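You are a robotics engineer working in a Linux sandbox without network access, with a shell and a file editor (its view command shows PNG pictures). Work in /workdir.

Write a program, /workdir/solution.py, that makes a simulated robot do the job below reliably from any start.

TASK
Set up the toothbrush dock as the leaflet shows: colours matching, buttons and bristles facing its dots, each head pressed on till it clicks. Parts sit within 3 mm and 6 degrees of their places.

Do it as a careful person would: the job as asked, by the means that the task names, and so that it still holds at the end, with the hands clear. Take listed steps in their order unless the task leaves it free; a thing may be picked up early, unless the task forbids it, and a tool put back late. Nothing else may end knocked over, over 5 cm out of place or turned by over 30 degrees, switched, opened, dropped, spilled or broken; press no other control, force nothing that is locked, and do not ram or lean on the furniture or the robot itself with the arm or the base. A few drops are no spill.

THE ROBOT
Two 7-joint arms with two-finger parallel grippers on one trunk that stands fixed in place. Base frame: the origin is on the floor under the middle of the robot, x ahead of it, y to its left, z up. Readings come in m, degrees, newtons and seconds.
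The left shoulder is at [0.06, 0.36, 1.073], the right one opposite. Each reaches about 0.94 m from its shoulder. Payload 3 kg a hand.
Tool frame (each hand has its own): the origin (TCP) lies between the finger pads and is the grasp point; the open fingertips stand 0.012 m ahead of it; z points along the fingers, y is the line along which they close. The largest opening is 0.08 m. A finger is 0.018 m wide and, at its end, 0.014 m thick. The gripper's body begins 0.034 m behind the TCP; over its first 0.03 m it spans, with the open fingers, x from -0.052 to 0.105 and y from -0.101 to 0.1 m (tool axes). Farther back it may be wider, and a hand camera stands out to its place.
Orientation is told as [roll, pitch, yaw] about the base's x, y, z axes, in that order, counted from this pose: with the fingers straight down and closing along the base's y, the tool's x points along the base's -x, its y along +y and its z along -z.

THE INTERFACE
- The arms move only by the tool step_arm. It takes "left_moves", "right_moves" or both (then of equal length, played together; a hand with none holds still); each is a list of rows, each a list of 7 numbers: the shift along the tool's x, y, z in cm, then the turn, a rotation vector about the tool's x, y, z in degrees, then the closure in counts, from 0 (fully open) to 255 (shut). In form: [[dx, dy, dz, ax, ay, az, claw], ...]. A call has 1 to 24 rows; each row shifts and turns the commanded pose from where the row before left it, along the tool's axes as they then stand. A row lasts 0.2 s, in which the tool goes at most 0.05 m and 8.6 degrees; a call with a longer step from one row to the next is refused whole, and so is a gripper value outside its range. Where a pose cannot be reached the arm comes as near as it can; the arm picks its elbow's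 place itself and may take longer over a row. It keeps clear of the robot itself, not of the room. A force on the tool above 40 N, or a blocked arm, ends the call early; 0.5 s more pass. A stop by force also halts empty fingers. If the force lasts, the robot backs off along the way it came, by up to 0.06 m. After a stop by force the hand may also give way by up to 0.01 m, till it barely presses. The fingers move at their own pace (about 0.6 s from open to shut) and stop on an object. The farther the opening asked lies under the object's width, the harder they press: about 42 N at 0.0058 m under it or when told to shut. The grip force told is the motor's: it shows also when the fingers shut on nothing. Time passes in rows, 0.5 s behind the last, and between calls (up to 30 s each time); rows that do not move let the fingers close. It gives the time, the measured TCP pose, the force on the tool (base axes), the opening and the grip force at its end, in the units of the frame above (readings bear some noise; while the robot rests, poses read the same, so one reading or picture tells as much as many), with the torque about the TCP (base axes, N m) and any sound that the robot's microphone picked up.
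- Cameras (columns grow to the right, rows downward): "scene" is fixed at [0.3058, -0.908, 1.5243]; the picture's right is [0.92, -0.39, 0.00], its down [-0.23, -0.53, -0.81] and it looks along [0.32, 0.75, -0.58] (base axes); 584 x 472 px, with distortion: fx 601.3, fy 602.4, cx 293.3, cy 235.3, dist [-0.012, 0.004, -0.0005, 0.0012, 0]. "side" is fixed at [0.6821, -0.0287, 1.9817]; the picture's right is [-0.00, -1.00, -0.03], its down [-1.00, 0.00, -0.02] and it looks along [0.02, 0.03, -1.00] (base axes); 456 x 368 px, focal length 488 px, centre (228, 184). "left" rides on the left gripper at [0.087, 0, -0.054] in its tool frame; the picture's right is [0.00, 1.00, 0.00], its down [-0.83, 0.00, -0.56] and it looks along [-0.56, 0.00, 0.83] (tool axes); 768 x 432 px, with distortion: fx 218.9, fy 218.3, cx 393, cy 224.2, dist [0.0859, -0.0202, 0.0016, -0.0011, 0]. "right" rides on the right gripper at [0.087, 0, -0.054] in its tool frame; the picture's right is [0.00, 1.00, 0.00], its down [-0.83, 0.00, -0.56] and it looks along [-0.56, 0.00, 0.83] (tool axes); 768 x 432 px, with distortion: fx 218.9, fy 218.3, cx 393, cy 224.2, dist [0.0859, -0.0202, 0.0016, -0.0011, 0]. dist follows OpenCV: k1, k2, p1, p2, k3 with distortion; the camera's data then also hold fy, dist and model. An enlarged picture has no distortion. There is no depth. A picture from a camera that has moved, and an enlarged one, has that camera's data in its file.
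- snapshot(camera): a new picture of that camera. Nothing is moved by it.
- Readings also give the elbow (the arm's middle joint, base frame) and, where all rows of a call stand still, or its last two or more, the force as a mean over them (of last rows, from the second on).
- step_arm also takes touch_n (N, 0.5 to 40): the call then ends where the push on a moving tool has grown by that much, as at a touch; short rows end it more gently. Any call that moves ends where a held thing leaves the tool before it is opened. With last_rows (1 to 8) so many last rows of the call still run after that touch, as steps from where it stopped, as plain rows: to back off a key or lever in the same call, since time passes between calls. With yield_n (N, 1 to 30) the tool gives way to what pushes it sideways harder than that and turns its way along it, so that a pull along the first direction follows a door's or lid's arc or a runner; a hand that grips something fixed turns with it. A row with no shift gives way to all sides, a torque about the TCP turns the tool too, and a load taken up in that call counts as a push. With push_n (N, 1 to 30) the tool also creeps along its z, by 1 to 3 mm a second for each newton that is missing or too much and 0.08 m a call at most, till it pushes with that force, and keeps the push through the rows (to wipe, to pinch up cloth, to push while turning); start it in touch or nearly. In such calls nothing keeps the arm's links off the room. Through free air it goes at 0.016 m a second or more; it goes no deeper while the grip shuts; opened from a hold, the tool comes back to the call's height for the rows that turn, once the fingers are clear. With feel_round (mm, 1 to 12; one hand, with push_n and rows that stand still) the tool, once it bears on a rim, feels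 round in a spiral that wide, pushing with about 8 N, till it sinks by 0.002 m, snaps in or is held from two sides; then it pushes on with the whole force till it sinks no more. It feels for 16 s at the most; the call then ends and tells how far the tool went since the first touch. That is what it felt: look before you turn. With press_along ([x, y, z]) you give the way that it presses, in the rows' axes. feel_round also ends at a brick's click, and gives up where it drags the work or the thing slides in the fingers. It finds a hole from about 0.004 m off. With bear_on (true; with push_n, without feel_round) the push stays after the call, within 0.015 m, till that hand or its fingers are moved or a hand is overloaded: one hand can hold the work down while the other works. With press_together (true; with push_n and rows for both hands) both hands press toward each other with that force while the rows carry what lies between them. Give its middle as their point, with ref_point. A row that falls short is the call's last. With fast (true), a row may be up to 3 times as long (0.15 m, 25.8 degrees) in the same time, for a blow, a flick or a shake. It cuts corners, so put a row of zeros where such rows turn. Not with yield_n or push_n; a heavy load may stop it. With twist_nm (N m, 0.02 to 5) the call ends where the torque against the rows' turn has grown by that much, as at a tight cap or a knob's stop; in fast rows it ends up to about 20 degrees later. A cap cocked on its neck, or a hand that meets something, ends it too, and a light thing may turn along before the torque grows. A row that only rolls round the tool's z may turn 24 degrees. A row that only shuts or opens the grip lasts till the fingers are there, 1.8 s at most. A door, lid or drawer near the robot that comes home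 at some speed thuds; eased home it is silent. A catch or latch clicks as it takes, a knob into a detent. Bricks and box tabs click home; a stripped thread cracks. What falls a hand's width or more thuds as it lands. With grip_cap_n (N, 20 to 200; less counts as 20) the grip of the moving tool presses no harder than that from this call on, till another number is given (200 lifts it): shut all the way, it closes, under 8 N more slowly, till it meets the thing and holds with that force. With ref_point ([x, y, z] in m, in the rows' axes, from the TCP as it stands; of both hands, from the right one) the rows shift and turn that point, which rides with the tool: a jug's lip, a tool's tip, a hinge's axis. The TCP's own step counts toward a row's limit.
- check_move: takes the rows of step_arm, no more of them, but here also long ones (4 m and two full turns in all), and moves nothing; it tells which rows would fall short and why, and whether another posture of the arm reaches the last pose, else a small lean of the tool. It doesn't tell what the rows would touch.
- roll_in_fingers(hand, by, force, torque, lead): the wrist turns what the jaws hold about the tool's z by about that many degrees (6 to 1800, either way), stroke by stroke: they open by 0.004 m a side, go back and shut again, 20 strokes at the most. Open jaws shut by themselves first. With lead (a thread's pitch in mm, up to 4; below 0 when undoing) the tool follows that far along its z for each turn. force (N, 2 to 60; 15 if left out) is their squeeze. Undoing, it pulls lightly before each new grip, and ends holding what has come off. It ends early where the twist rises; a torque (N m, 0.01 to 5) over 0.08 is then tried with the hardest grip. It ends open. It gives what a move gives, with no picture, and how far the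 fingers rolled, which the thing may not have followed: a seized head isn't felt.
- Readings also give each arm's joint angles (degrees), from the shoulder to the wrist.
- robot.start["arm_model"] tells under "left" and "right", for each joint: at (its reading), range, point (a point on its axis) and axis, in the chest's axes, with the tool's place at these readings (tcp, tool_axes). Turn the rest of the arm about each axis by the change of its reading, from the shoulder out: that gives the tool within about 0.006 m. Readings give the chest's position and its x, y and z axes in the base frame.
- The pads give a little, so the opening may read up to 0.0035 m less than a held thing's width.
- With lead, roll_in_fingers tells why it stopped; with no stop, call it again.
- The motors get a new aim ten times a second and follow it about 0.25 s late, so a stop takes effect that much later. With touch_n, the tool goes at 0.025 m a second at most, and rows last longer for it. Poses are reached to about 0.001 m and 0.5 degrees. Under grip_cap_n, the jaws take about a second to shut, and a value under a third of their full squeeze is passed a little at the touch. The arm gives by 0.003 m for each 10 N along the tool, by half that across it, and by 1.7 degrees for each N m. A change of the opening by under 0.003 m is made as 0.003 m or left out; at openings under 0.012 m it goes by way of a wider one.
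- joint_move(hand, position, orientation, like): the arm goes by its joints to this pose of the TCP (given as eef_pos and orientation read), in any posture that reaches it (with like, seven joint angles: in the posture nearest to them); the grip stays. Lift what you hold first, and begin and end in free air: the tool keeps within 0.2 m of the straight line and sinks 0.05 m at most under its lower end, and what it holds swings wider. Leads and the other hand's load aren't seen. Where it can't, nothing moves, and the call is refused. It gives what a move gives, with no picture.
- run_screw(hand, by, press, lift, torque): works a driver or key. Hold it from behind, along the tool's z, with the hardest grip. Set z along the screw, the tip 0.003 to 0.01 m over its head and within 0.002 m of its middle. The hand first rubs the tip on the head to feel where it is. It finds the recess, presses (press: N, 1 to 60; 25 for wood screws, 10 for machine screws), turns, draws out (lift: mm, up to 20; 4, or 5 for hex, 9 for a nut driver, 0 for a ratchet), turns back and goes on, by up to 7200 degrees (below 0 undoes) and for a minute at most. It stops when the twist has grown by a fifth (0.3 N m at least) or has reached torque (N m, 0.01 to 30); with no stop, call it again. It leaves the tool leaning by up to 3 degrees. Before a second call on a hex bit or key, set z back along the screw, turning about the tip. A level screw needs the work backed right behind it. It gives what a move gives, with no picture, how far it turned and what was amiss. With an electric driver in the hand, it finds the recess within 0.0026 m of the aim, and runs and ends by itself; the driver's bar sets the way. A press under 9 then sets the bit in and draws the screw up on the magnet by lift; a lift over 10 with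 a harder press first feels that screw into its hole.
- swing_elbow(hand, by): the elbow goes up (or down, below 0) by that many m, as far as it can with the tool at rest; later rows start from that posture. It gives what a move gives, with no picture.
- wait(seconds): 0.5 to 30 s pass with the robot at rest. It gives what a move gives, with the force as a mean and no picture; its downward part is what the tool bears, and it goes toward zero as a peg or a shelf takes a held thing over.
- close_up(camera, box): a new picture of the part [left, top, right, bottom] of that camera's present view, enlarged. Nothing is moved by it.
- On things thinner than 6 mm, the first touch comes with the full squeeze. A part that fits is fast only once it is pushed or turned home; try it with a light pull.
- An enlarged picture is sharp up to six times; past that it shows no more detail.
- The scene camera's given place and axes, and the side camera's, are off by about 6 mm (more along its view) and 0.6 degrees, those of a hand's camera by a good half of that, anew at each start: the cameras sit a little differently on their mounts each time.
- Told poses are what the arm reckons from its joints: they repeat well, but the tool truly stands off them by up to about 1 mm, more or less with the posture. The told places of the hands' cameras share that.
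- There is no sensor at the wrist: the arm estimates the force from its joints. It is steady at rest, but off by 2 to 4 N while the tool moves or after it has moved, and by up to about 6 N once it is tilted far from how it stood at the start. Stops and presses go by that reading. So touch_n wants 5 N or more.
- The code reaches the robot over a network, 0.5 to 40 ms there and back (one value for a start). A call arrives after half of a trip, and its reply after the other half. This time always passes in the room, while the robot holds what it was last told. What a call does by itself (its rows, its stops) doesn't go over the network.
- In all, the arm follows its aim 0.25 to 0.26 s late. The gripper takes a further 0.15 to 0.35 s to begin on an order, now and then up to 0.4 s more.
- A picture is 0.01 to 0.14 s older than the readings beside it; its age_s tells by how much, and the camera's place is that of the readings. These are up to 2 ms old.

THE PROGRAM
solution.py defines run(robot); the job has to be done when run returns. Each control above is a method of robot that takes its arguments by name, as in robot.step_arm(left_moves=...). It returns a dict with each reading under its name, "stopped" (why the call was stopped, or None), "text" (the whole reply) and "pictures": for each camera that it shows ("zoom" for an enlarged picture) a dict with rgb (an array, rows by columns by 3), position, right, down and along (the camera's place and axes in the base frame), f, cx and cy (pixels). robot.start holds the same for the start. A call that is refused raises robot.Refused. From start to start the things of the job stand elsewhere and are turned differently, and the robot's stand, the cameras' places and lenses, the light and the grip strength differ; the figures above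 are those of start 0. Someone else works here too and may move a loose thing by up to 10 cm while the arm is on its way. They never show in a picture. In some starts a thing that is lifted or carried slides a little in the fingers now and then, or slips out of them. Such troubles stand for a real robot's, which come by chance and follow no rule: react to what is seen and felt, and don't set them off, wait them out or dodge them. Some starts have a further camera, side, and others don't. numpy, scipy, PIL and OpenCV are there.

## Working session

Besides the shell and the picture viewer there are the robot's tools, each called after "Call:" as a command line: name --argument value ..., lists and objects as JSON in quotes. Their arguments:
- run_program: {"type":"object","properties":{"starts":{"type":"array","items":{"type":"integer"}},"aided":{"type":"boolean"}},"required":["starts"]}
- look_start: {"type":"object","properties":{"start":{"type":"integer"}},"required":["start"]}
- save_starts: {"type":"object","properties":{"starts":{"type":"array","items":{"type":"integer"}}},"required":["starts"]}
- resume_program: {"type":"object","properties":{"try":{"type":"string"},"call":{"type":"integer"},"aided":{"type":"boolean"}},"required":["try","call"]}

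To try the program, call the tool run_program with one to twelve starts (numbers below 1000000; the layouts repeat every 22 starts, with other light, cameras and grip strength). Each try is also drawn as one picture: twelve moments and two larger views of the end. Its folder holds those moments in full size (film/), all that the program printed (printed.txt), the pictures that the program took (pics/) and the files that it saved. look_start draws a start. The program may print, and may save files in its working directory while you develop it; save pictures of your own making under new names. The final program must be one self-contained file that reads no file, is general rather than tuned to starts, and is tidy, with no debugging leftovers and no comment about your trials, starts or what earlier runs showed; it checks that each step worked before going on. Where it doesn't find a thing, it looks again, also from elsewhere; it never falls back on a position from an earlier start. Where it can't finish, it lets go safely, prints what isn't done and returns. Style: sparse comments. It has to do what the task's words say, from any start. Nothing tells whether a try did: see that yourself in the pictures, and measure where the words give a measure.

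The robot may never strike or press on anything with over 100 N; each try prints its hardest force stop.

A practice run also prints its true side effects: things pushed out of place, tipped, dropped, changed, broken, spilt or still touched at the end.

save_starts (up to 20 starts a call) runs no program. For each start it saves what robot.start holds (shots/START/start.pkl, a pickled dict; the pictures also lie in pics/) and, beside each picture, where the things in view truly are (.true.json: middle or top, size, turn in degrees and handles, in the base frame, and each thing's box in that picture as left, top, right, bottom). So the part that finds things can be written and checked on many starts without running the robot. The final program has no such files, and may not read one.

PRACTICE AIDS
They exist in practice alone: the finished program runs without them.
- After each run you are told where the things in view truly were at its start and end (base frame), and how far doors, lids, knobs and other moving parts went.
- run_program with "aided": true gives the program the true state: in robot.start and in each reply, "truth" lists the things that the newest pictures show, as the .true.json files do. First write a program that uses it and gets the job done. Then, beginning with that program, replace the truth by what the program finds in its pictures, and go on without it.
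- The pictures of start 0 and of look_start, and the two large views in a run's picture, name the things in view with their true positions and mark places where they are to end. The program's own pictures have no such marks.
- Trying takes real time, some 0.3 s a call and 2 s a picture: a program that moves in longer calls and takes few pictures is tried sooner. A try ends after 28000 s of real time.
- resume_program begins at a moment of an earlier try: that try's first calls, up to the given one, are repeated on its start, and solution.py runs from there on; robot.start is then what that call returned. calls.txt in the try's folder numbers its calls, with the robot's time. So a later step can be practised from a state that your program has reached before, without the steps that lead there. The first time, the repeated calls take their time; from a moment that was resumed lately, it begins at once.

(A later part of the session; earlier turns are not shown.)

Call:
run_program --starts '[2220,2221,2202,2205,2207,2208,2210,2211,2213,2214,2216,2219]' --aided false

```text
start 2220: the program ran to its end; ended at 1048 s after 324 calls; force stops 0; side effects: none; picture: runs/032_start2220/film.png
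truly, at the start (base frame, m): toothbrush dock middle [0.682, 0.064, 0.755], turned -137.0 degrees; blue toothbrush handle middle [0.727, 0.423, 0.82], turned -70.0 degrees; blue marker ring middle [0.654, -0.239, 0.75], turned 57.0 degrees; pink toothbrush handle middle [0.633, 0.32, 0.82], turned -135.0 degrees; pink marker ring middle [0.691, -0.285, 0.75], turned 0.0 degrees; green toothbrush handle middle [0.718, 0.314, 0.82], turned -85.0 degrees; green marker ring middle [0.646, -0.169, 0.75], turned -94.0 degrees; orange toothbrush handle middle [0.642, 0.43, 0.82], turned -45.0 degrees; orange marker ring middle [0.594, -0.251, 0.75], turned 3.0 degrees; sand timer middle [0.807, 0.362, 0.791], turned -95.0 degrees; brush head middle [0.765, -0.176, 0.792], turned -114.0 degrees; brush head middle [0.761, -0.225, 0.792], turned -79.0 degrees; brush head middle [0.758, -0.273, 0.792], turned -59.0 degrees; brush head middle [0.755, -0.32, 0.792], turned -104.0 degrees; brush head tray middle [0.702, -0.245, 0.753], turned -94.0 degrees; handle tray middle [0.723, 0.368, 0.753], turned -95.0 degrees
truly, at the end (base frame, m): toothbrush dock middle [0.65, 0.06, 0.755], turned 90.0 degrees; blue toothbrush handle middle [0.643, -0.037, 0.822], turned 90.0 degrees; blue marker ring middle [0.654, -0.239, 0.75], turned 57.0 degrees; pink toothbrush handle middle [0.644, 0.011, 0.822], turned 89.0 degrees; pink marker ring middle [0.691, -0.285, 0.75], turned 0.0 degrees; green toothbrush handle middle [0.637, 0.28, 0.76], turned 90.0 degrees; green marker ring middle [0.646, -0.169, 0.75], turned -94.0 degrees; orange toothbrush handle middle [0.642, 0.43, 0.82], turned -45.0 degrees; orange marker ring middle [0.594, -0.251, 0.75], turned 3.0 degrees;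 sand timer middle [0.807, 0.362, 0.791], turned -95.0 degrees; brush head middle [0.765, -0.176, 0.792], turned -114.0 degrees; brush head middle [0.761, -0.225, 0.792], turned -79.0 degrees; brush head middle [0.758, -0.273, 0.792], turned -59.0 degrees; brush head middle [0.755, -0.32, 0.792], turned -104.0 degrees; handle tray middle [0.723, 0.368, 0.753], turned -95.0 degrees; brush head tray middle [0.702, -0.245, 0.753], turned -94.0 degrees
Trouble: the dock slipped out.
Trouble: the green handle slipped out.
Trouble: the green handle is not where it was.
Trouble: the green handle was not gripped.
Trouble: the green handle was not gripped.
Trouble: there is no way to take the green handle.
Trouble: there is no way to take the green handle.
Trouble: there is no way to take the green handle.
Stopped: giving up.
Not done: handle at hole 3, handle at hole 4, ring at hole 4, ring at hole 3, ring at hole 2, ring at hole 1, head at hole 4, head at hole 3, head at hole 2, head at hole 1, timer at hole 5.

start 2221: the program ran to its end; ended at 732 s after 400 calls; force stops 0; side effects: none; picture: runs/032_start2221/film.png
truly, at the start (base frame, m): toothbrush dock middle [0.729, -0.15, 0.755], turned 169.0 degrees; blue toothbrush handle middle [0.721, 0.236, 0.82], turned -64.0 degrees; blue marker ring middle [0.599, -0.492, 0.75], turned 36.0 degrees; pink toothbrush handle middle [0.638, 0.124, 0.82], turned -129.0 degrees; pink marker ring middle [0.705, -0.411, 0.75], turned -173.0 degrees; green toothbrush handle middle [0.723, 0.126, 0.82], turned -79.0 degrees; green marker ring middle [0.644, -0.363, 0.75], turned -89.0 degrees; orange toothbrush handle middle [0.636, 0.234, 0.82], turned -39.0 degrees; orange marker ring middle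 [0.7, -0.479, 0.75], turned 11.0 degrees; sand timer middle [0.807, 0.182, 0.791], turned -89.0 degrees; brush head middle [0.762, -0.36, 0.792], turned -109.0 degrees; brush head middle [0.763, -0.409, 0.792], turned -74.0 degrees; brush head middle [0.764, -0.458, 0.792], turned -54.0 degrees; brush head middle [0.765, -0.504, 0.792], turned -99.0 degrees; brush head tray middle [0.705, -0.434, 0.753], turned -89.0 degrees; clothes airer middle [0.5, 0.85, 0.649], turned -90.0 degrees
truly, at the end (base frame, m): toothbrush dock middle [0.659, -0.094, 0.755], turned 60.0 degrees; blue toothbrush handle middle [0.606, -0.173, 0.822], turned 59.0 degrees; blue marker ring middle [0.606, -0.173, 0.87], turned 63.0 degrees; pink toothbrush handle middle [0.63, -0.133, 0.822], turned 59.0 degrees; pink marker ring middle [0.629, -0.133, 0.87], turned -144.0 degrees; green toothbrush handle middle [0.654, -0.09, 0.822], turned 59.0 degrees; green marker ring middle [0.654, -0.09, 0.87], turned -62.0 degrees; orange toothbrush handle middle [0.678, -0.049, 0.822], turned 60.0 degrees; orange marker ring middle [0.678, -0.049, 0.87], turned 52.0 degrees; sand timer middle [0.702, -0.008, 0.793], turned -139.0 degrees; brush head middle [0.68, -0.05, 0.918], turned 60.0 degrees; brush head middle [0.655, -0.091, 0.917], turned 60.0 degrees; brush head middle [0.632, -0.134, 0.917], turned 61.0 degrees; brush head middle [0.607, -0.174, 0.917], turned 61.0 degrees; brush head tray middle [0.705, -0.434, 0.753], turned -89.0 degrees
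Trouble: the dock slipped out.
The dock is set up.

start 2202: the program ran to its end; ended at 660 s after 370 calls; force stops 0; side effects: none; picture: runs/032_start2202/film.png
truly, at the start (base frame, m): toothbrush dock middle [0.756, -0.027, 0.755], turned -53.0 degrees; blue toothbrush handle middle [0.773, 0.374, 0.82], turned -82.0 degrees; blue marker ring middle [0.772, -0.29, 0.75], turned 131.0 degrees; pink toothbrush handle middle [0.659, 0.294, 0.82], turned -147.0 degrees; pink marker ring middle [0.749, -0.43, 0.744], turned -136.0 degrees; green toothbrush handle middle [0.74, 0.269, 0.82], turned -97.0 degrees; green marker ring middle [0.705, -0.218, 0.75], turned -90.0 degrees; orange toothbrush handle middle [0.691, 0.399, 0.82], turned -57.0 degrees; orange marker ring middle [0.645, -0.337, 0.75], turned -81.0 degrees; sand timer middle [0.837, 0.296, 0.791], turned -107.0 degrees; brush head middle [0.823, -0.218, 0.792], turned -110.0 degrees; brush head middle [0.823, -0.267, 0.792], turned -75.0 degrees; brush head middle [0.823, -0.315, 0.792], turned -55.0 degrees; brush head middle [0.823, -0.362, 0.792], turned -100.0 degrees; handle tray middle [0.756, 0.321, 0.753], turned -107.0 degrees
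truly, at the end (base frame, m): toothbrush dock middle [0.68, 0.02, 0.755], turned 90.0 degrees; blue toothbrush handle middle [0.674, -0.076, 0.822], turned 90.0 degrees; blue marker ring middle [0.674, -0.076, 0.87], turned 101.0 degrees; pink toothbrush handle middle [0.674, -0.028, 0.822], turned 90.0 degrees; pink marker ring middle [0.675, -0.028, 0.87], turned -117.0 degrees; green toothbrush handle middle [0.674, 0.02, 0.822], turned 89.0 degrees; green marker ring middle [0.674, 0.02, 0.87], turned -71.0 degrees; orange toothbrush handle middle [0.675, 0.068, 0.822], turned 90.0 degrees; orange marker ring middle [0.675, 0.068, 0.87], turned -49.0 degrees; sand timer middle [0.675, 0.116, 0.793], turned -138.0 degrees; brush head middle [0.676, 0.068, 0.918], turned 90.0 degrees; brush head middle [0.676, 0.02, 0.918], turned 90.0 degrees; brush head middle [0.676, -0.028, 0.917], turned 90.0 degrees; brush head middle [0.676, -0.076, 0.917], turned 90.0 degrees
The dock is set up.

start 2205: the program ran to its end; ended at 692 s after 402 calls; force stops 0; side effects: airer was pushed out of place; picture: runs/032_start2205/film.png
truly, at the start (base frame, m): toothbrush dock middle [0.782, 0.06, 0.755], turned -162.0 degrees; blue toothbrush handle middle [0.773, 0.385, 0.82], turned -71.0 degrees; blue marker ring middle [0.649, -0.315, 0.75], turned 9.0 degrees; pink toothbrush handle middle [0.677, 0.284, 0.82], turned -136.0 degrees; pink marker ring middle [0.64, -0.253, 0.75], turned -168.0 degrees; green toothbrush handle middle [0.762, 0.276, 0.82], turned -86.0 degrees; green marker ring middle [0.671, -0.165, 0.75], turned -90.0 degrees; orange toothbrush handle middle [0.688, 0.394, 0.82], turned -46.0 degrees; orange marker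 ring middle [0.739, -0.274, 0.75], turned 27.0 degrees; sand timer middle [0.852, 0.322, 0.791], turned -96.0 degrees; brush head middle [0.79, -0.164, 0.792], turned -110.0 degrees; brush head middle [0.79, -0.214, 0.792], turned -75.0 degrees; brush head middle [0.79, -0.262, 0.792], turned -55.0 degrees; brush head middle [0.789, -0.309, 0.792], turned -100.0 degrees
truly, at the end (base frame, m): toothbrush dock middle [0.669, 0.05, 0.755], turned 90.0 degrees; blue toothbrush handle middle [0.663, -0.046, 0.822], turned 90.0 degrees; blue marker ring middle [0.664, -0.046, 0.87], turned 31.0 degrees; pink toothbrush handle middle [0.663, 0.002, 0.822], turned 90.0 degrees; pink marker ring middle [0.664, 0.003, 0.87], turned -155.0 degrees; green toothbrush handle middle [0.664, 0.05, 0.822], turned 89.0 degrees; green marker ring middle [0.664, 0.05, 0.87], turned -70.0 degrees; orange toothbrush handle middle [0.663, 0.098, 0.822], turned 89.0 degrees; orange marker ring middle [0.664, 0.098, 0.87], turned 67.0 degrees; sand timer middle [0.663, 0.146, 0.793], turned -126.0 degrees; brush head middle [0.665, 0.098, 0.917], turned 90.0 degrees; brush head middle [0.666, 0.05, 0.918], turned 90.0 degrees; brush head middle [0.665, 0.002, 0.917], turned 90.0 degrees; brush head middle [0.665, -0.046, 0.917], turned 90.0 degrees
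The dock is set up.

start 2207: the program ran to its end; ended at 644 s after 373 calls; force stops 0; side effects: none; picture: runs/032_start2207/film.png
truly, at the start (base frame, m): toothbrush dock middle [0.676, 0.007, 0.755], turned -27.0 degrees; blue toothbrush handle middle [0.744, 0.298, 0.82], turned -67.0 degrees; blue marker ring middle [0.724, -0.471, 0.744], turned 86.0 degrees; pink toothbrush handle middle [0.656, 0.191, 0.82], turned -132.0 degrees; pink marker ring middle [0.713, -0.358, 0.75], turned 12.0 degrees; green toothbrush handle middle [0.741, 0.188, 0.82], turned -82.0 degrees; green marker ring middle [0.655, -0.268, 0.75], turned -90.0 degrees; orange toothbrush handle middle [0.659, 0.301, 0.82], turned -42.0 degrees; orange marker ring middle [0.621, -0.322, 0.75], turned 178.0 degrees; sand timer middle [0.828, 0.24, 0.791], turned -92.0 degrees; brush head middle [0.773, -0.268, 0.792], turned -110.0 degrees; brush head middle [0.773, -0.317, 0.792], turned -75.0 degrees; brush head middle [0.773, -0.365, 0.792], turned -55.0 degrees; brush head middle [0.773, -0.412, 0.792], turned -100.0 degrees; handle tray middle [0.743, 0.243, 0.753], turned -92.0 degrees; brush head tray middle [0.715, -0.34, 0.753], turned -90.0 degrees
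truly, at the end (base frame, m): toothbrush dock middle [0.63, -0.041, 0.755], turned 90.0 degrees; blue toothbrush handle middle [0.623, -0.137, 0.822], turned 90.0 degrees; blue marker ring middle [0.623, -0.137, 0.87], turned 117.0 degrees; pink toothbrush handle middle [0.624, -0.089, 0.822], turned 88.0 degrees; pink marker ring middle [0.624, -0.089, 0.87], turned 59.0 degrees; green toothbrush handle middle [0.624, -0.041, 0.822], turned 88.0 degrees; green marker ring middle [0.623, -0.041, 0.87], turned -70.0 degrees; orange toothbrush handle middle [0.625, 0.007, 0.822], turned 90.0 degrees; orange marker ring middle [0.624, 0.007, 0.87], turned -153.0 degrees; sand timer middle [0.625, 0.055, 0.793], turned -121.0 degrees; brush head middle [0.627, 0.007, 0.917], turned 89.0 degrees; brush head middle [0.625, -0.041, 0.917], turned 90.0 degrees; brush head middle [0.626, -0.089, 0.917], turned 90.0 degrees; brush head middle [0.625, -0.137, 0.917], turned 90.0 degrees; brush head tray middle [0.715, -0.34, 0.753], turned -90.0 degrees
The dock is set up.

start 2208: the program ran to its end; ended at 724 s after 400 calls; force stops 0; side effects: none; picture: runs/032_start2208/film.png
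truly, at the start (base frame, m): toothbrush dock middle [0.7, -0.049, 0.755], turned 126.0 degrees; blue toothbrush handle middle [0.727, 0.349, 0.82], turned -67.0 degrees; blue marker ring middle [0.707, -0.476, 0.744], turned 72.0 degrees; pink toothbrush handle middle [0.638, 0.242, 0.82], turned -132.0 degrees; pink marker ring middle [0.596, -0.309, 0.75], turned -58.0 degrees; green toothbrush handle middle [0.723, 0.239, 0.82], turned -82.0 degrees; green marker ring middle [0.655, -0.268, 0.75], turned -90.0 degrees; orange toothbrush handle middle [0.642, 0.352, 0.82], turned -42.0 degrees; orange marker ring middle [0.721, -0.429, 0.75], turned -131.0 degrees; sand timer middle [0.81, 0.291, 0.791], turned -92.0 degrees; brush head middle [0.773, -0.268, 0.792], turned -110.0 degrees; brush head middle [0.773, -0.317, 0.792], turned -75.0 degrees; brush head middle [0.773, -0.365, 0.792], turned -55.0 degrees; brush head middle [0.773, -0.412, 0.792], turned -100.0 degrees; brush head tray middle [0.715, -0.34, 0.753], turned -90.0 degrees
truly, at the end (base frame, m): toothbrush dock middle [0.632, -0.03, 0.755], turned 90.0 degrees; blue toothbrush handle middle [0.625, -0.126, 0.822], turned 90.0 degrees; blue marker ring middle [0.626, -0.127, 0.87], turned 109.0 degrees; pink toothbrush handle middle [0.625, -0.078, 0.822], turned 89.0 degrees; pink marker ring middle [0.625, -0.078, 0.87], turned -4.0 degrees; green toothbrush handle middle [0.626, -0.03, 0.822], turned 89.0 degrees; green marker ring middle [0.626, -0.03, 0.87], turned -69.0 degrees; orange toothbrush handle middle [0.625, 0.018, 0.822], turned 91.0 degrees; orange marker ring middle [0.625, 0.018, 0.87], turned -97.0 degrees; sand timer middle [0.625, 0.065, 0.793], turned -122.0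 degrees; brush head middle [0.627, 0.018, 0.917], turned 90.0 degrees; brush head middle [0.627, -0.03, 0.917], turned 90.0 degrees; brush head middle [0.627, -0.078, 0.918], turned 90.0 degrees; brush head middle [0.628, -0.126, 0.918], turned 90.0 degrees; brush head tray middle [0.715, -0.34, 0.753], turned -90.0 degrees; handle tray middle [0.725, 0.294, 0.753], turned -92.0 degrees
Trouble: the blue ring was not gripped.
The dock is set up.

start 2210: the program ran to its end; ended at 647 s after 370 calls; force stops 0; side effects: none; picture: runs/032_start2210/film.png
truly, at the start (base frame, m): toothbrush dock middle [0.707, 0.033, 0.755], turned 153.0 degrees; blue toothbrush handle middle [0.746, 0.386, 0.82], turned -72.0 degrees; blue marker ring middle [0.595, -0.206, 0.75], turned -112.0 degrees; pink toothbrush handle middle [0.648, 0.288, 0.82], turned -137.0 degrees; pink marker ring middle [0.714, -0.31, 0.75], turned 16.0 degrees; green toothbrush handle middle [0.732, 0.277, 0.82], turned -87.0 degrees; green marker ring middle [0.655, -0.168, 0.75], turned -90.0 degrees; orange toothbrush handle middle [0.662, 0.397, 0.82], turned -47.0 degrees; orange marker ring middle [0.606, -0.247, 0.75], turned 17.0 degrees; sand timer middle [0.823, 0.32, 0.791], turned -97.0 degrees; brush head middle [0.773, -0.168, 0.792], turned -110.0 degrees; brush head middle [0.773, -0.217, 0.792], turned -75.0 degrees; brush head middle [0.773, -0.265, 0.792], turned -55.0 degrees; brush head middle [0.773, -0.312, 0.792], turned -100.0 degrees; brush head tray middle [0.715, -0.24, 0.753], turned -90.0 degrees; clothes airer middle [0.5, 1.05, 0.649], turned -90.0 degrees
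truly, at the end (base frame, m): toothbrush dock middle [0.631, 0.05, 0.755], turned 91.0 degrees; blue toothbrush handle middle [0.625, -0.046, 0.822], turned 90.0 degrees; blue marker ring middle [0.625, -0.046, 0.87], turned -61.0 degrees; pink toothbrush handle middle [0.625, 0.002, 0.822], turned 90.0 degrees; pink marker ring middle [0.625, 0.002, 0.87], turned 64.0 degrees; green toothbrush handle middle [0.625, 0.051, 0.822], turned 90.0 degrees; green marker ring middle [0.625, 0.051, 0.87], turned -89.0 degrees; orange toothbrush handle middle [0.624, 0.099, 0.822], turned 91.0 degrees; orange marker ring middle [0.624, 0.099, 0.87], turned 65.0 degrees; sand timer middle [0.624, 0.146, 0.793], turned -127.0 degrees; brush head middle [0.626, 0.099, 0.917], turned 90.0 degrees; brush head middle [0.627, 0.051, 0.918], turned 90.0 degrees; brush head middle [0.627, 0.002, 0.917], turned 90.0 degrees; brush head middle [0.628, -0.046, 0.917], turned 91.0 degrees; handle tray middle [0.739, 0.331, 0.753], turned -97.0 degrees
The dock is set up.

start 2211: the program ran to its end; ended at 746 s after 413 calls; force stops 0; side effects: none; picture: runs/032_start2211/film.png
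truly, at the start (base frame, m): toothbrush dock middle [0.702, -0.111, 0.755], turned -38.0 degrees; blue toothbrush handle middle [0.737, 0.245, 0.82], turned -62.0 degrees; blue marker ring middle [0.696, -0.47, 0.75], turned 138.0 degrees; pink toothbrush handle middle [0.659, 0.13, 0.82], turned -127.0 degrees; pink marker ring middle [0.676, -0.532, 0.744], turned -111.0 degrees; green toothbrush handle middle [0.744, 0.135, 0.82], turned -77.0 degrees; green marker ring middle [0.654, -0.305, 0.75], turned -92.0 degrees; orange toothbrush handle middle [0.653, 0.24, 0.82], turned -37.0 degrees; orange marker ring middle [0.689, -0.414, 0.75], turned 109.0 degrees; sand timer middle [0.826, 0.196, 0.791], turned -87.0 degrees; brush head middle [0.772, -0.308, 0.792], turned -112.0 degrees; brush head middle [0.77, -0.357, 0.792], turned -77.0 degrees; brush head middle [0.769, -0.406, 0.792], turned -57.0 degrees; brush head middle [0.767, -0.452, 0.792], turned -102.0 degrees; handle tray middle [0.741, 0.19, 0.753], turned -87.0 degrees
truly, at the end (base frame, m): toothbrush dock middle [0.669, -0.083, 0.755], turned 60.0 degrees; blue toothbrush handle middle [0.615, -0.163, 0.822], turned 60.0 degrees; blue marker ring middle [0.615, -0.163, 0.87], turned 169.0 degrees; pink toothbrush handle middle [0.639, -0.121, 0.822], turned 58.0 degrees; pink marker ring middle [0.639, -0.121, 0.87], turned -111.0 degrees; green toothbrush handle middle [0.664, -0.079, 0.822], turned 59.0 degrees; green marker ring middle [0.664, -0.079, 0.87], turned -75.0 degrees; orange toothbrush handle middle [0.688, -0.038, 0.822], turned 60.0 degrees; orange marker ring middle [0.688, -0.038, 0.87], turned 139.0 degrees; sand timer middle [0.712, 0.003, 0.793], turned -136.0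 degrees; brush head middle [0.689, -0.039, 0.917], turned 61.0 degrees; brush head middle [0.665, -0.08, 0.919], turned 60.0 degrees; brush head middle [0.641, -0.122, 0.918], turned 60.0 degrees; brush head middle [0.617, -0.164, 0.917], turned 60.0 degrees; brush head tray middle [0.711, -0.379, 0.753], turned -92.0 degrees
Trouble: the timer is not where it was.
The dock is set up.

start 2213: the program ran to its end; ended at 686 s after 382 calls; force stops 0; side effects: none; picture: runs/032_start2213/film.png
truly, at the start (base frame, m): toothbrush dock middle [0.759, -0.123, 0.755], turned -167.0 degrees; blue toothbrush handle middle [0.739, 0.237, 0.82], turned -48.0 degrees; blue marker ring middle [0.653, -0.376, 0.75], turned 1.0 degrees; pink toothbrush handle middle [0.69, 0.107, 0.82], turned -113.0 degrees; pink marker ring middle [0.65, -0.472, 0.75], turned 167.0 degrees; green toothbrush handle middle [0.772, 0.132, 0.82], turned -63.0 degrees; green marker ring middle [0.705, -0.318, 0.75], turned -90.0 degrees; orange toothbrush handle middle [0.658, 0.212, 0.82], turned -23.0 degrees; orange marker ring middle [0.706, -0.531, 0.744], turned -158.0 degrees; sand timer middle [0.837, 0.209, 0.791], turned -73.0 degrees; brush head middle [0.823, -0.318, 0.792], turned -110.0 degrees; brush head middle [0.823, -0.367, 0.792], turned -75.0 degrees; brush head middle [0.823, -0.415, 0.792], turned -55.0 degrees; brush head middle [0.823, -0.462, 0.792], turned -100.0 degrees
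truly, at the end (base frame, m): toothbrush dock middle [0.689, -0.094, 0.755], turned 60.0 degrees; blue toothbrush handle middle [0.636, -0.174, 0.822], turned 59.0 degrees; blue marker ring middle [0.635, -0.174, 0.87], turned 20.0 degrees; pink toothbrush handle middle [0.66, -0.132, 0.822], turned 59.0 degrees; pink marker ring middle [0.66, -0.132, 0.87], turned -162.0 degrees; green toothbrush handle middle [0.684, -0.09, 0.822], turned 59.0 degrees; green marker ring middle [0.685, -0.09, 0.87], turned -74.0 degrees; orange toothbrush handle middle [0.708, -0.048, 0.822], turned 59.0 degrees; orange marker ring middle [0.707, -0.048, 0.87], turned -70.0 degrees; sand timer middle [0.733, -0.007, 0.793], turned -123.0 degrees; brush head middle [0.71, -0.049, 0.917], turned 60.0 degrees; brush head middle [0.686, -0.091, 0.918], turned 60.0 degrees; brush head middle [0.662, -0.133, 0.917], turned 60.0 degrees; brush head middle [0.638, -0.175, 0.918], turned 60.0 degrees
The dock is set up.

start 2214: the program ran to its end; ended at 647 s after 373 calls; force stops 0; side effects: none; picture: runs/032_start2214/film.png
truly, at the start (base frame, m): toothbrush dock middle [0.722, -0.098, 0.755], turned -46.0 degrees; blue toothbrush handle middle [0.75, 0.272, 0.82], turned -63.0 degrees; blue marker ring middle [0.655, -0.383, 0.75], turned 175.0 degrees; pink toothbrush handle middle [0.669, 0.16, 0.82], turned -128.0 degrees; pink marker ring middle [0.754, -0.529, 0.744], turned 74.0 degrees; green toothbrush handle middle [0.753, 0.162, 0.82], turned -78.0 degrees; green marker ring middle [0.687, -0.296, 0.75], turned -96.0 degrees; orange toothbrush handle middle [0.665, 0.27, 0.82], turned -38.0 degrees; orange marker ring middle [0.647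, -0.448, 0.75], turned 146.0 degrees; sand timer middle [0.837, 0.22, 0.791], turned -88.0 degrees; brush head middle [0.805, -0.307, 0.792], turned -116.0 degrees; brush head middle [0.8, -0.356, 0.792], turned -81.0 degrees; brush head middle [0.795, -0.404, 0.792], turned -61.0 degrees; brush head middle [0.79, -0.45, 0.792], turned -106.0 degrees; brush head tray middle [0.74, -0.373, 0.753], turned -96.0 degrees
truly, at the end (base frame, m): toothbrush dock middle [0.7, -0.053, 0.755], turned 60.0 degrees; blue toothbrush handle middle [0.646, -0.134, 0.822], turned 60.0 degrees; blue marker ring middle [0.647, -0.134, 0.87], turned -156.0 degrees; pink toothbrush handle middle [0.67, -0.092, 0.822], turned 58.0 degrees; pink marker ring middle [0.67, -0.092, 0.87], turned 144.0 degrees; green toothbrush handle middle [0.694, -0.05, 0.822], turned 59.0 degrees; green marker ring middle [0.694, -0.051, 0.87], turned -75.0 degrees; orange toothbrush handle middle [0.719, -0.009, 0.822], turned 60.0 degrees; orange marker ring middle [0.719, -0.009, 0.87], turned -172.0 degrees; sand timer middle [0.743, 0.034, 0.793], turned -138.0 degrees; brush head middle [0.721, -0.01, 0.918], turned 60.0 degrees; brush head middle [0.696, -0.051, 0.918], turned 60.0 degrees; brush head middle [0.672, -0.093, 0.918], turned 61.0 degrees; brush head middle [0.648, -0.135, 0.918], turned 61.0 degrees; brush head tray middle [0.739, -0.373, 0.753], turned -96.0 degrees
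The dock is set up.

start 2216: the program ran to its end; ended at 252 s after 141 calls; force stops 0; side effects: none; picture: runs/032_start2216/film.png
truly, at the start (base frame, m): toothbrush dock middle [0.784, -0.007, 0.755], turned -18.0 degrees; blue toothbrush handle middle [0.775, 0.324, 0.82], turned -76.0 degrees; blue marker ring middle [0.668, -0.321, 0.75], turned 55.0 degrees; pink toothbrush handle middle [0.671, 0.232, 0.82], turned -141.0 degrees; pink marker ring middle [0.751, -0.31, 0.75], turned -43.0 degrees; green toothbrush handle middle [0.754, 0.216, 0.82], turned -91.0 degrees; green marker ring middle [0.704, -0.219, 0.75], turned -87.0 degrees; orange toothbrush handle middle [0.692, 0.34, 0.82], turned -51.0 degrees; orange marker ring middle [0.776, -0.256, 0.75], turned 91.0 degrees; sand timer middle [0.848, 0.253, 0.791], turned -101.0 degrees; brush head middle [0.822, -0.211, 0.792], turned -107.0 degrees; brush head middle [0.825, -0.26, 0.792], turned -72.0 degrees; brush head middle [0.828, -0.309, 0.792], turned -52.0 degrees; brush head middle [0.83, -0.355, 0.792], turned -97.0 degrees; handle tray middle [0.765, 0.27, 0.753], turned -101.0 degrees; brush head tray middle [0.768, -0.287, 0.753], turned -87.0 degrees
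truly, at the end (base frame, m): toothbrush dock middle [0.669, 0.0, 0.755], turned 90.0 degrees; blue toothbrush handle middle [0.775, 0.324, 0.82], turned -76.0 degrees; blue marker ring middle [0.668, -0.321, 0.75], turned 55.0 degrees; pink toothbrush handle middle [0.671, 0.232, 0.82], turned -141.0 degrees; pink marker ring middle [0.751, -0.31, 0.75], turned -43.0 degrees; green toothbrush handle middle [0.754, 0.216, 0.82], turned -91.0 degrees; green marker ring middle [0.704, -0.219, 0.75], turned -87.0 degrees; orange toothbrush handle middle [0.692, 0.34, 0.82], turned -51.0 degrees; orange marker ring middle [0.776, -0.256, 0.75], turned 91.0 degrees; sand timer middle [0.848, 0.253, 0.791], turned -101.0 degrees; brush head middle [0.822, -0.211, 0.792], turned -107.0 degrees; brush head middle [0.825, -0.26, 0.792], turned -72.0 degrees; brush head middle [0.828, -0.309, 0.792], turned -52.0 degrees; brush head middle [0.83, -0.355, 0.792], turned -97.0 degrees
Trouble: something is in the way of the dock.
Trouble: something is in the way of the dock.
Trouble: something is in the way of the dock.
Trouble: something is in the way of the dock.
Trouble: something is in the way of the dock.
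Trouble: something is in the way of the dock.
Trouble: something is in the way of the dock.
Stopped: giving up.
Not done: handle at hole 1, handle at hole 2, handle at hole 3, handle at hole 4, ring at hole 4, ring at hole 3, ring at hole 2, ring at hole 1, head at hole 4, head at hole 3, head at hole 2, head at hole 1, timer at hole 5.

start 2219: the program ran to its end; ended at 659 s after 383 calls; force stops 0; side effects: none; picture: runs/032_start2219/film.png
truly, at the start (base frame, m): toothbrush dock middle [0.741, 0.035, 0.755], turned -14.0 degrees; blue toothbrush handle middle [0.754, 0.39, 0.82], turned -60.0 degrees; blue marker ring middle [0.747, -0.393, 0.75], turned 57.0 degrees; pink toothbrush handle middle [0.679, 0.273, 0.82], turned -125.0 degrees; pink marker ring middle [0.853, -0.371, 0.75], turned -158.0 degrees; green toothbrush handle middle [0.764, 0.281, 0.82], turned -75.0 degrees; green marker ring middle [0.692, -0.224, 0.75], turned -88.0 degrees; orange toothbrush handle middle [0.669, 0.383, 0.82], turned -35.0 degrees; orange marker ring middle [0.732, -0.336, 0.75], turned 18.0 degrees; sand timer middle [0.844, 0.343, 0.791], turned -85.0 degrees; brush head middle [0.81, -0.219, 0.792], turned -108.0 degrees; brush head middle [0.812, -0.268, 0.792], turned -73.0 degrees; brush head middle [0.814, -0.316, 0.792], turned -53.0 degrees; brush head middle [0.815, -0.363, 0.792], turned -98.0 degrees; brush head tray middle [0.754, -0.294, 0.753], turned -88.0 degrees; handle tray middle [0.759, 0.335, 0.753], turned -85.0 degrees
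truly, at the end (base frame, m): toothbrush dock middle [0.681, 0.02, 0.755], turned 90.0 degrees; blue toothbrush handle middle [0.674, -0.077, 0.822], turned 90.0 degrees; blue marker ring middle [0.675, -0.077, 0.87], turned 87.0 degrees; pink toothbrush handle middle [0.674, -0.028, 0.822], turned 90.0 degrees; pink marker ring middle [0.674, -0.028, 0.87], turned -129.0 degrees; green toothbrush handle middle [0.674, 0.02, 0.822], turned 88.0 degrees; green marker ring middle [0.674, 0.02, 0.87], turned -68.0 degrees; orange toothbrush handle middle [0.674, 0.067, 0.822], turned 90.0 degrees; orange marker ring middle [0.674, 0.068, 0.87], turned 48.0 degrees; sand timer middle [0.675, 0.115, 0.793], turned -116.0 degrees; brush head middle [0.676, 0.067, 0.918], turned 90.0 degrees; brush head middle [0.676, -0.028, 0.918], turned 90.0 degrees; brush head middle [0.676, -0.076, 0.917], turned 91.0 degrees; brush head middle [0.676, 0.02, 0.918], turned 91.0 degrees
The dock is set up.
```

```bash
cd /workdir && ls && wc -l src/*.py && cat src/a_base.py
```

```text
cal0.py
data.py
dev.py
e1.py
e2.py
e3.py
ed.py
final_v1.py
final_v2.py
lg.sh
lib0.py
log.txt
m1.py
mk.sh
mont.py
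mounts.pkl
off.py
pics
resume58.py
runs
shots
solution.py
src
src_old
src_v2
src_v3
src_v4
stage.py
start0
t1.py
t10.py
t11.py
t12.py
t13.py
t14.py
t15.py
t16.py
t17.py
t18.py
t18b.py
t19.py
t2.py
t20.py
t21.py
t22.py
t23.py
t24.py
t25.py
t26.py
t27.py
t28.py
t29.py
t3.py
t30.py
t31.py
t32.py
t33.py
t34.py
t35.py
t36.py
t4.py
t5.py
t6.py
t7.py
t8.py
t9.py
th.txt
tune.py
vis0.py
  244 src/a_base.py
  123 src/b_shapes.py
  256 src/c_vision.py
  309 src/d_scene.py
  212 src/e_plan.py
  449 src/f_job.py
 1593 total
"""Sets up the toothbrush dock: handles, marker rings, brush heads, then the sand timer.

Poses are 4x4 matrices in metres. A part's frame has its origin in the foot, z along
its axis and x towards its button or bristles. The dock's frame lies in the mouth of
the middle hole, with x towards the dots and y towards the timer's hole.
"""
import collections
import contextlib
import itertools
import re

import cv2
import numpy as np
from scipy.ndimage import gaussian_filter1d, maximum_filter1d
from scipy.optimize import least_squares
from scipy.spatial import ConvexHull, cKDTree
from scipy.spatial.transform import Rotation

MM = 0.001
X, Y, Z = np.eye(3)
FINGERS_DOWN = np.diag([-1.0, 1.0, -1.0])
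CAMERA_PLACE = np.array([0.087, 0.0, -0.054])


class Trouble(Exception):
    """A step did not work out and may be tried again."""


def turn(axis, degrees):
    return cv2.Rodrigues(np.radians(degrees) * np.asarray(axis, float))[0]


def pose(place=(0, 0, 0), axes=np.eye(3)):
    T = np.eye(4)
    T[:3, :3], T[:3, 3] = axes, place
    return T


def inverse(T):
    return pose(-T[:3, 3] @ T[:3, :3], T[:3, :3].T)


def apply(T, points):
    return np.asarray(points) @ T[:3, :3].T + T[:3, 3]


def raised(T, by):
    return pose(by * Z) @ T


def level_with(T, other):
    return raised(T, other[2, 3] - T[2, 3])


def unit(v):
    return v / np.maximum(np.linalg.norm(v, axis=-1, keepdims=True), 1e-12)


def wrap(degrees):
    return (degrees + 180) % 360 - 180


def bearing(v):
    return float(np.degrees(np.arctan2(v[1], v[0])))


def angle(a, b):
    return float(np.degrees(np.arccos(np.clip(unit(a) @ unit(b), -1, 1))))


def gap(A, B):
    """Distance and angle between two poses."""
    cosine = (np.trace(A[:3, :3].T @ B[:3, :3]) - 1) / 2
    return np.linalg.norm(A[:3, 3] - B[:3, 3]), float(np.degrees(np.arccos(np.clip(cosine, -1, 1))))


def near(A, B, metres, degrees):
    distance, turned_by = gap(A, B)
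    return distance < metres and turned_by < degrees


def swing(a, b):
    """Rotation vector, in degrees, that takes direction a to b the shortest way."""
    return unit(np.cross(a, b)) * angle(a, b)


def excess(value, limit, scale):
    return (np.maximum(value - limit, 0) / scale) ** 2


def shortfall(value, wanted, scale):
    return excess(wanted, value, scale)


def hand_axes(heading, tilt=0.0):
    """The camera trails the heading; a tilt points the fingers along the heading."""
    return turn(Z, heading) @ turn(Y, -tilt) @ FINGERS_DOWN


def told_camera(picture):
    u, _, vt = np.linalg.svd(np.array([picture[k] for k in ("right", "down", "along")]).T)
    return pose(picture["position"], u @ vt)


class Arm:
    def __init__(self, robot, name):
        self.robot, self.name = robot, name
        self.side = 1 if name == "left" else -1
        joint = robot.start["arm_model"][name]["point"][0]
        self.shoulder = np.array(robot.start["chest position"]) + joint
        self.load = self.held = self.gripped = None
        self.clicked = False
        self.read(robot.start)
        self.aim, self.opening = self.pose, self.width
        self.lens = robot.snapshot(camera=name)["pictures"][name]
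        self.camera = inverse(self.pose) @ told_camera(self.lens)
        self.mount, self.gains = np.zeros(6), np.ones(3, np.float32)
        self.rest = pose((0.45, 0.38 * self.side, 1.08), hand_axes(0))
        self.table = None

    @property
    def body(self):
        """Points of the hand and of what it holds, in the tool's frame."""
        return HAND.cloud if self.load is None else np.vstack([HAND.cloud, apply(self.held, self.load.shape.cloud)])

    def read(self, reply):
        told = Rotation.from_euler("xyz", reply[self.name + "_orientation"], degrees=True)
        self.pose = pose(reply[self.name + "_eef_pos"], told.as_matrix() @ FINGERS_DOWN)
        self.width = reply[self.name + "_grip_width"]
        self.force = np.array(reply[self.name + "_force"])
        self.joints = reply[self.name + "_joint angles"]
        self.clicked |= bool(re.search("heard.*(snap|click)", reply["text"]))
        if self.load:
            self.load.pose = self.pose @ self.held

    def twist(self, T):
        """Degrees from the middle of the wrist's range, and the heading at that middle."""
        R, away = T[..., :3, :3] @ FINGERS_DOWN, T[..., :3, 3] - self.shoulder
        heading = np.degrees(np.arctan2(R[..., 1, 0] - R[..., 0, 1], R[..., 0, 0] + R[..., 1, 1]))
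        middle = np.degrees(np.arctan2(away[..., 1], away[..., 0])) - 45 * self.side
        return wrap(heading - middle), middle

    def wrist(self, T):
        along, flange = T[..., :3, 2], T[..., :3, 3] - 0.207 * T[..., :3, 2]
        back = self.shoulder - flange
        return flange + 0.088 * unit(back - along * (back * along).sum(-1, keepdims=True))

    def forearm(self, T):
        wrist = self.wrist(T)
        return wrist + np.outer([0, 0.05, 0.1, 0.15, 0.2], unit(self.shoulder + 0.1 * Z - wrist))

    def strain(self, T):
        """A cost that grows towards the limits of the arm and is endless beyond them."""
        stretch = np.linalg.norm(self.wrist(T) - self.shoulder, axis=-1)
        tilt = np.degrees(np.arccos(np.clip(-T[..., 2, 2], -1, 1)))
        twist = np.abs(self.twist(T)[0]) + np.maximum(tilt - 25, 0)
        cost = excess(stretch, 0.67, 0.03) + excess(twist, 135, 18) + excess(tilt, 40, 15)
        return np.where((stretch > 0.715) | (twist > 160) | (tilt > 63), np.inf, cost)

    def eased(self, T):
        """The pose, drawn towards the shoulder if the arm would have to stretch."""
        for _ in range(20):
            if np.linalg.norm(self.wrist(T) - self.shoulder) > 0.693:
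                T = pose(0.01 * unit((self.shoulder - T[:3, 3]) * (1, 1, 0))) @ T
        return T

    def split(self, T):
        return np.r_[T[:3, 3], swing(-Z, T[:3, 2]), sum(self.twist(T))]

    def between(self, A, B, step, swivel):
        a, b = self.split(A), self.split(B)
        degrees = np.linalg.norm(b[3:6] - a[3:6]) + abs(b[6] - a[6])
        n = max(1, int(np.ceil(max(np.linalg.norm(b[:3] - a[:3]) / step, degrees / swivel))))
        return [pose(q[:3], turn(q[3:6], 1) @ hand_axes(q[6])) for q in np.linspace(a, b, n + 1)[1:]]

    def path(self, goals, step, swivel):
        return [T for A, B in zip(goals, goals[1:]) for T in self.between(A, B, step, swivel)]

    def rows(self, poses):
        claw = int(np.clip(round(255 * (1 - self.opening / 0.08)), 0, 255))
        steps = [inverse(A) @ B for A, B in zip([self.aim] + poses, poses)]
        return [[*(100 * D[:3, 3]).tolist(), *Rotation.from_matrix(D[:3, :3]).as_rotvec(degrees=True).tolist(), claw]
                for D in steps]

    def play(self, poses, **options):
        """Runs the poses as rows; tells whether they all ran."""
        for i in range(0, len(poses), 24):
            batch = poses[i:i + 24]
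            try:
                reply = self.robot.step_arm(**{self.name + "_moves": self.rows(batch)}, **options)
            except self.robot.Refused as refusal:
                raise Trouble(f"a move was refused: {refusal}") from refusal
            self.read(reply)
            passed = self.path([self.aim, *batch], 0.2 * MM, 1) if reply["stopped"] else batch[-1:]
            self.aim = min(passed, key=lambda T: np.dot(gap(T, self.pose), (1, MM)))
            if self.load and self.width < 2.5 * MM:
                lost, self.load = self.load, None
                raise Trouble(f"the {lost} slipped out")
            if reply["stopped"]:
                return False
        return True

    def move(self, *goals, step=0.03, **options):
        poses = self.path([self.aim, *goals], step, 7.5)
        return self.play(poses + poses[-1:], **options)

    def reach(self, T, **options):
        """A short move that makes up for the offset between aim and pose."""
        return self.move(T @ inverse(self.pose) @ self.aim, **options)

    def lower(self, T, touch=7):
        """Goes down to the pose or to a touch, and gives the height that is left."""
        for attempt in range(4):
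            before = self.pose[2, 3]
            if self.reach(T, step=0.006, touch_n=touch) or (attempt and before - self.pose[2, 3] < 1.5 * MM):
                break
        return self.pose[2, 3] - T[2, 3]

    def raise_elbow(self):
        """Keeps the elbow from wandering out sideways over many moves."""
        if abs(self.joints[2]) > 20:
            with contextlib.suppress(self.robot.Refused):
                self.read(self.robot.swing_elbow(hand=self.name, by=0.3))

    def grip(self, opening):
        self.opening = opening
        self.play([self.aim])

    def look(self, points=None):
        """An enlarged picture round the points, or a wide one."""
        lens = self.lens
        size = np.array(lens["rgb"].shape[1::-1])
        middle, half = size * [0.51, 0.47], size / 3
        if points is not None:
            local = apply(inverse(self.pose @ self.camera), points)
            local[:, 2] = np.maximum(local[:, 2], 0.6 * np.linalg.norm(local[:, :2], axis=1))
            matrix = np.array([[lens["f"], 0, lens["cx"]], [0, lens.get("fy", lens["f"]), lens["cy"]], [0, 0, 1]])
            distortion = np.array(lens.get("dist", np.zeros(5)))
            pixels = cv2.projectPoints(local, np.zeros(3), np.zeros(3), matrix, distortion)[0]
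            low, high = pixels.min((0, 1)), pixels.max((0, 1))
            middle, half = (low + high) / 2, np.clip((high - low) / 2 + 9, size / 14, size / 2)
        middle = np.clip(middle, half, size - half)
        frame = [int(v) for v in (*(middle - half), *(middle + half))]
        return View(self, self.robot.close_up(camera=self.name, box=frame)["pictures"]["zoom"])
```

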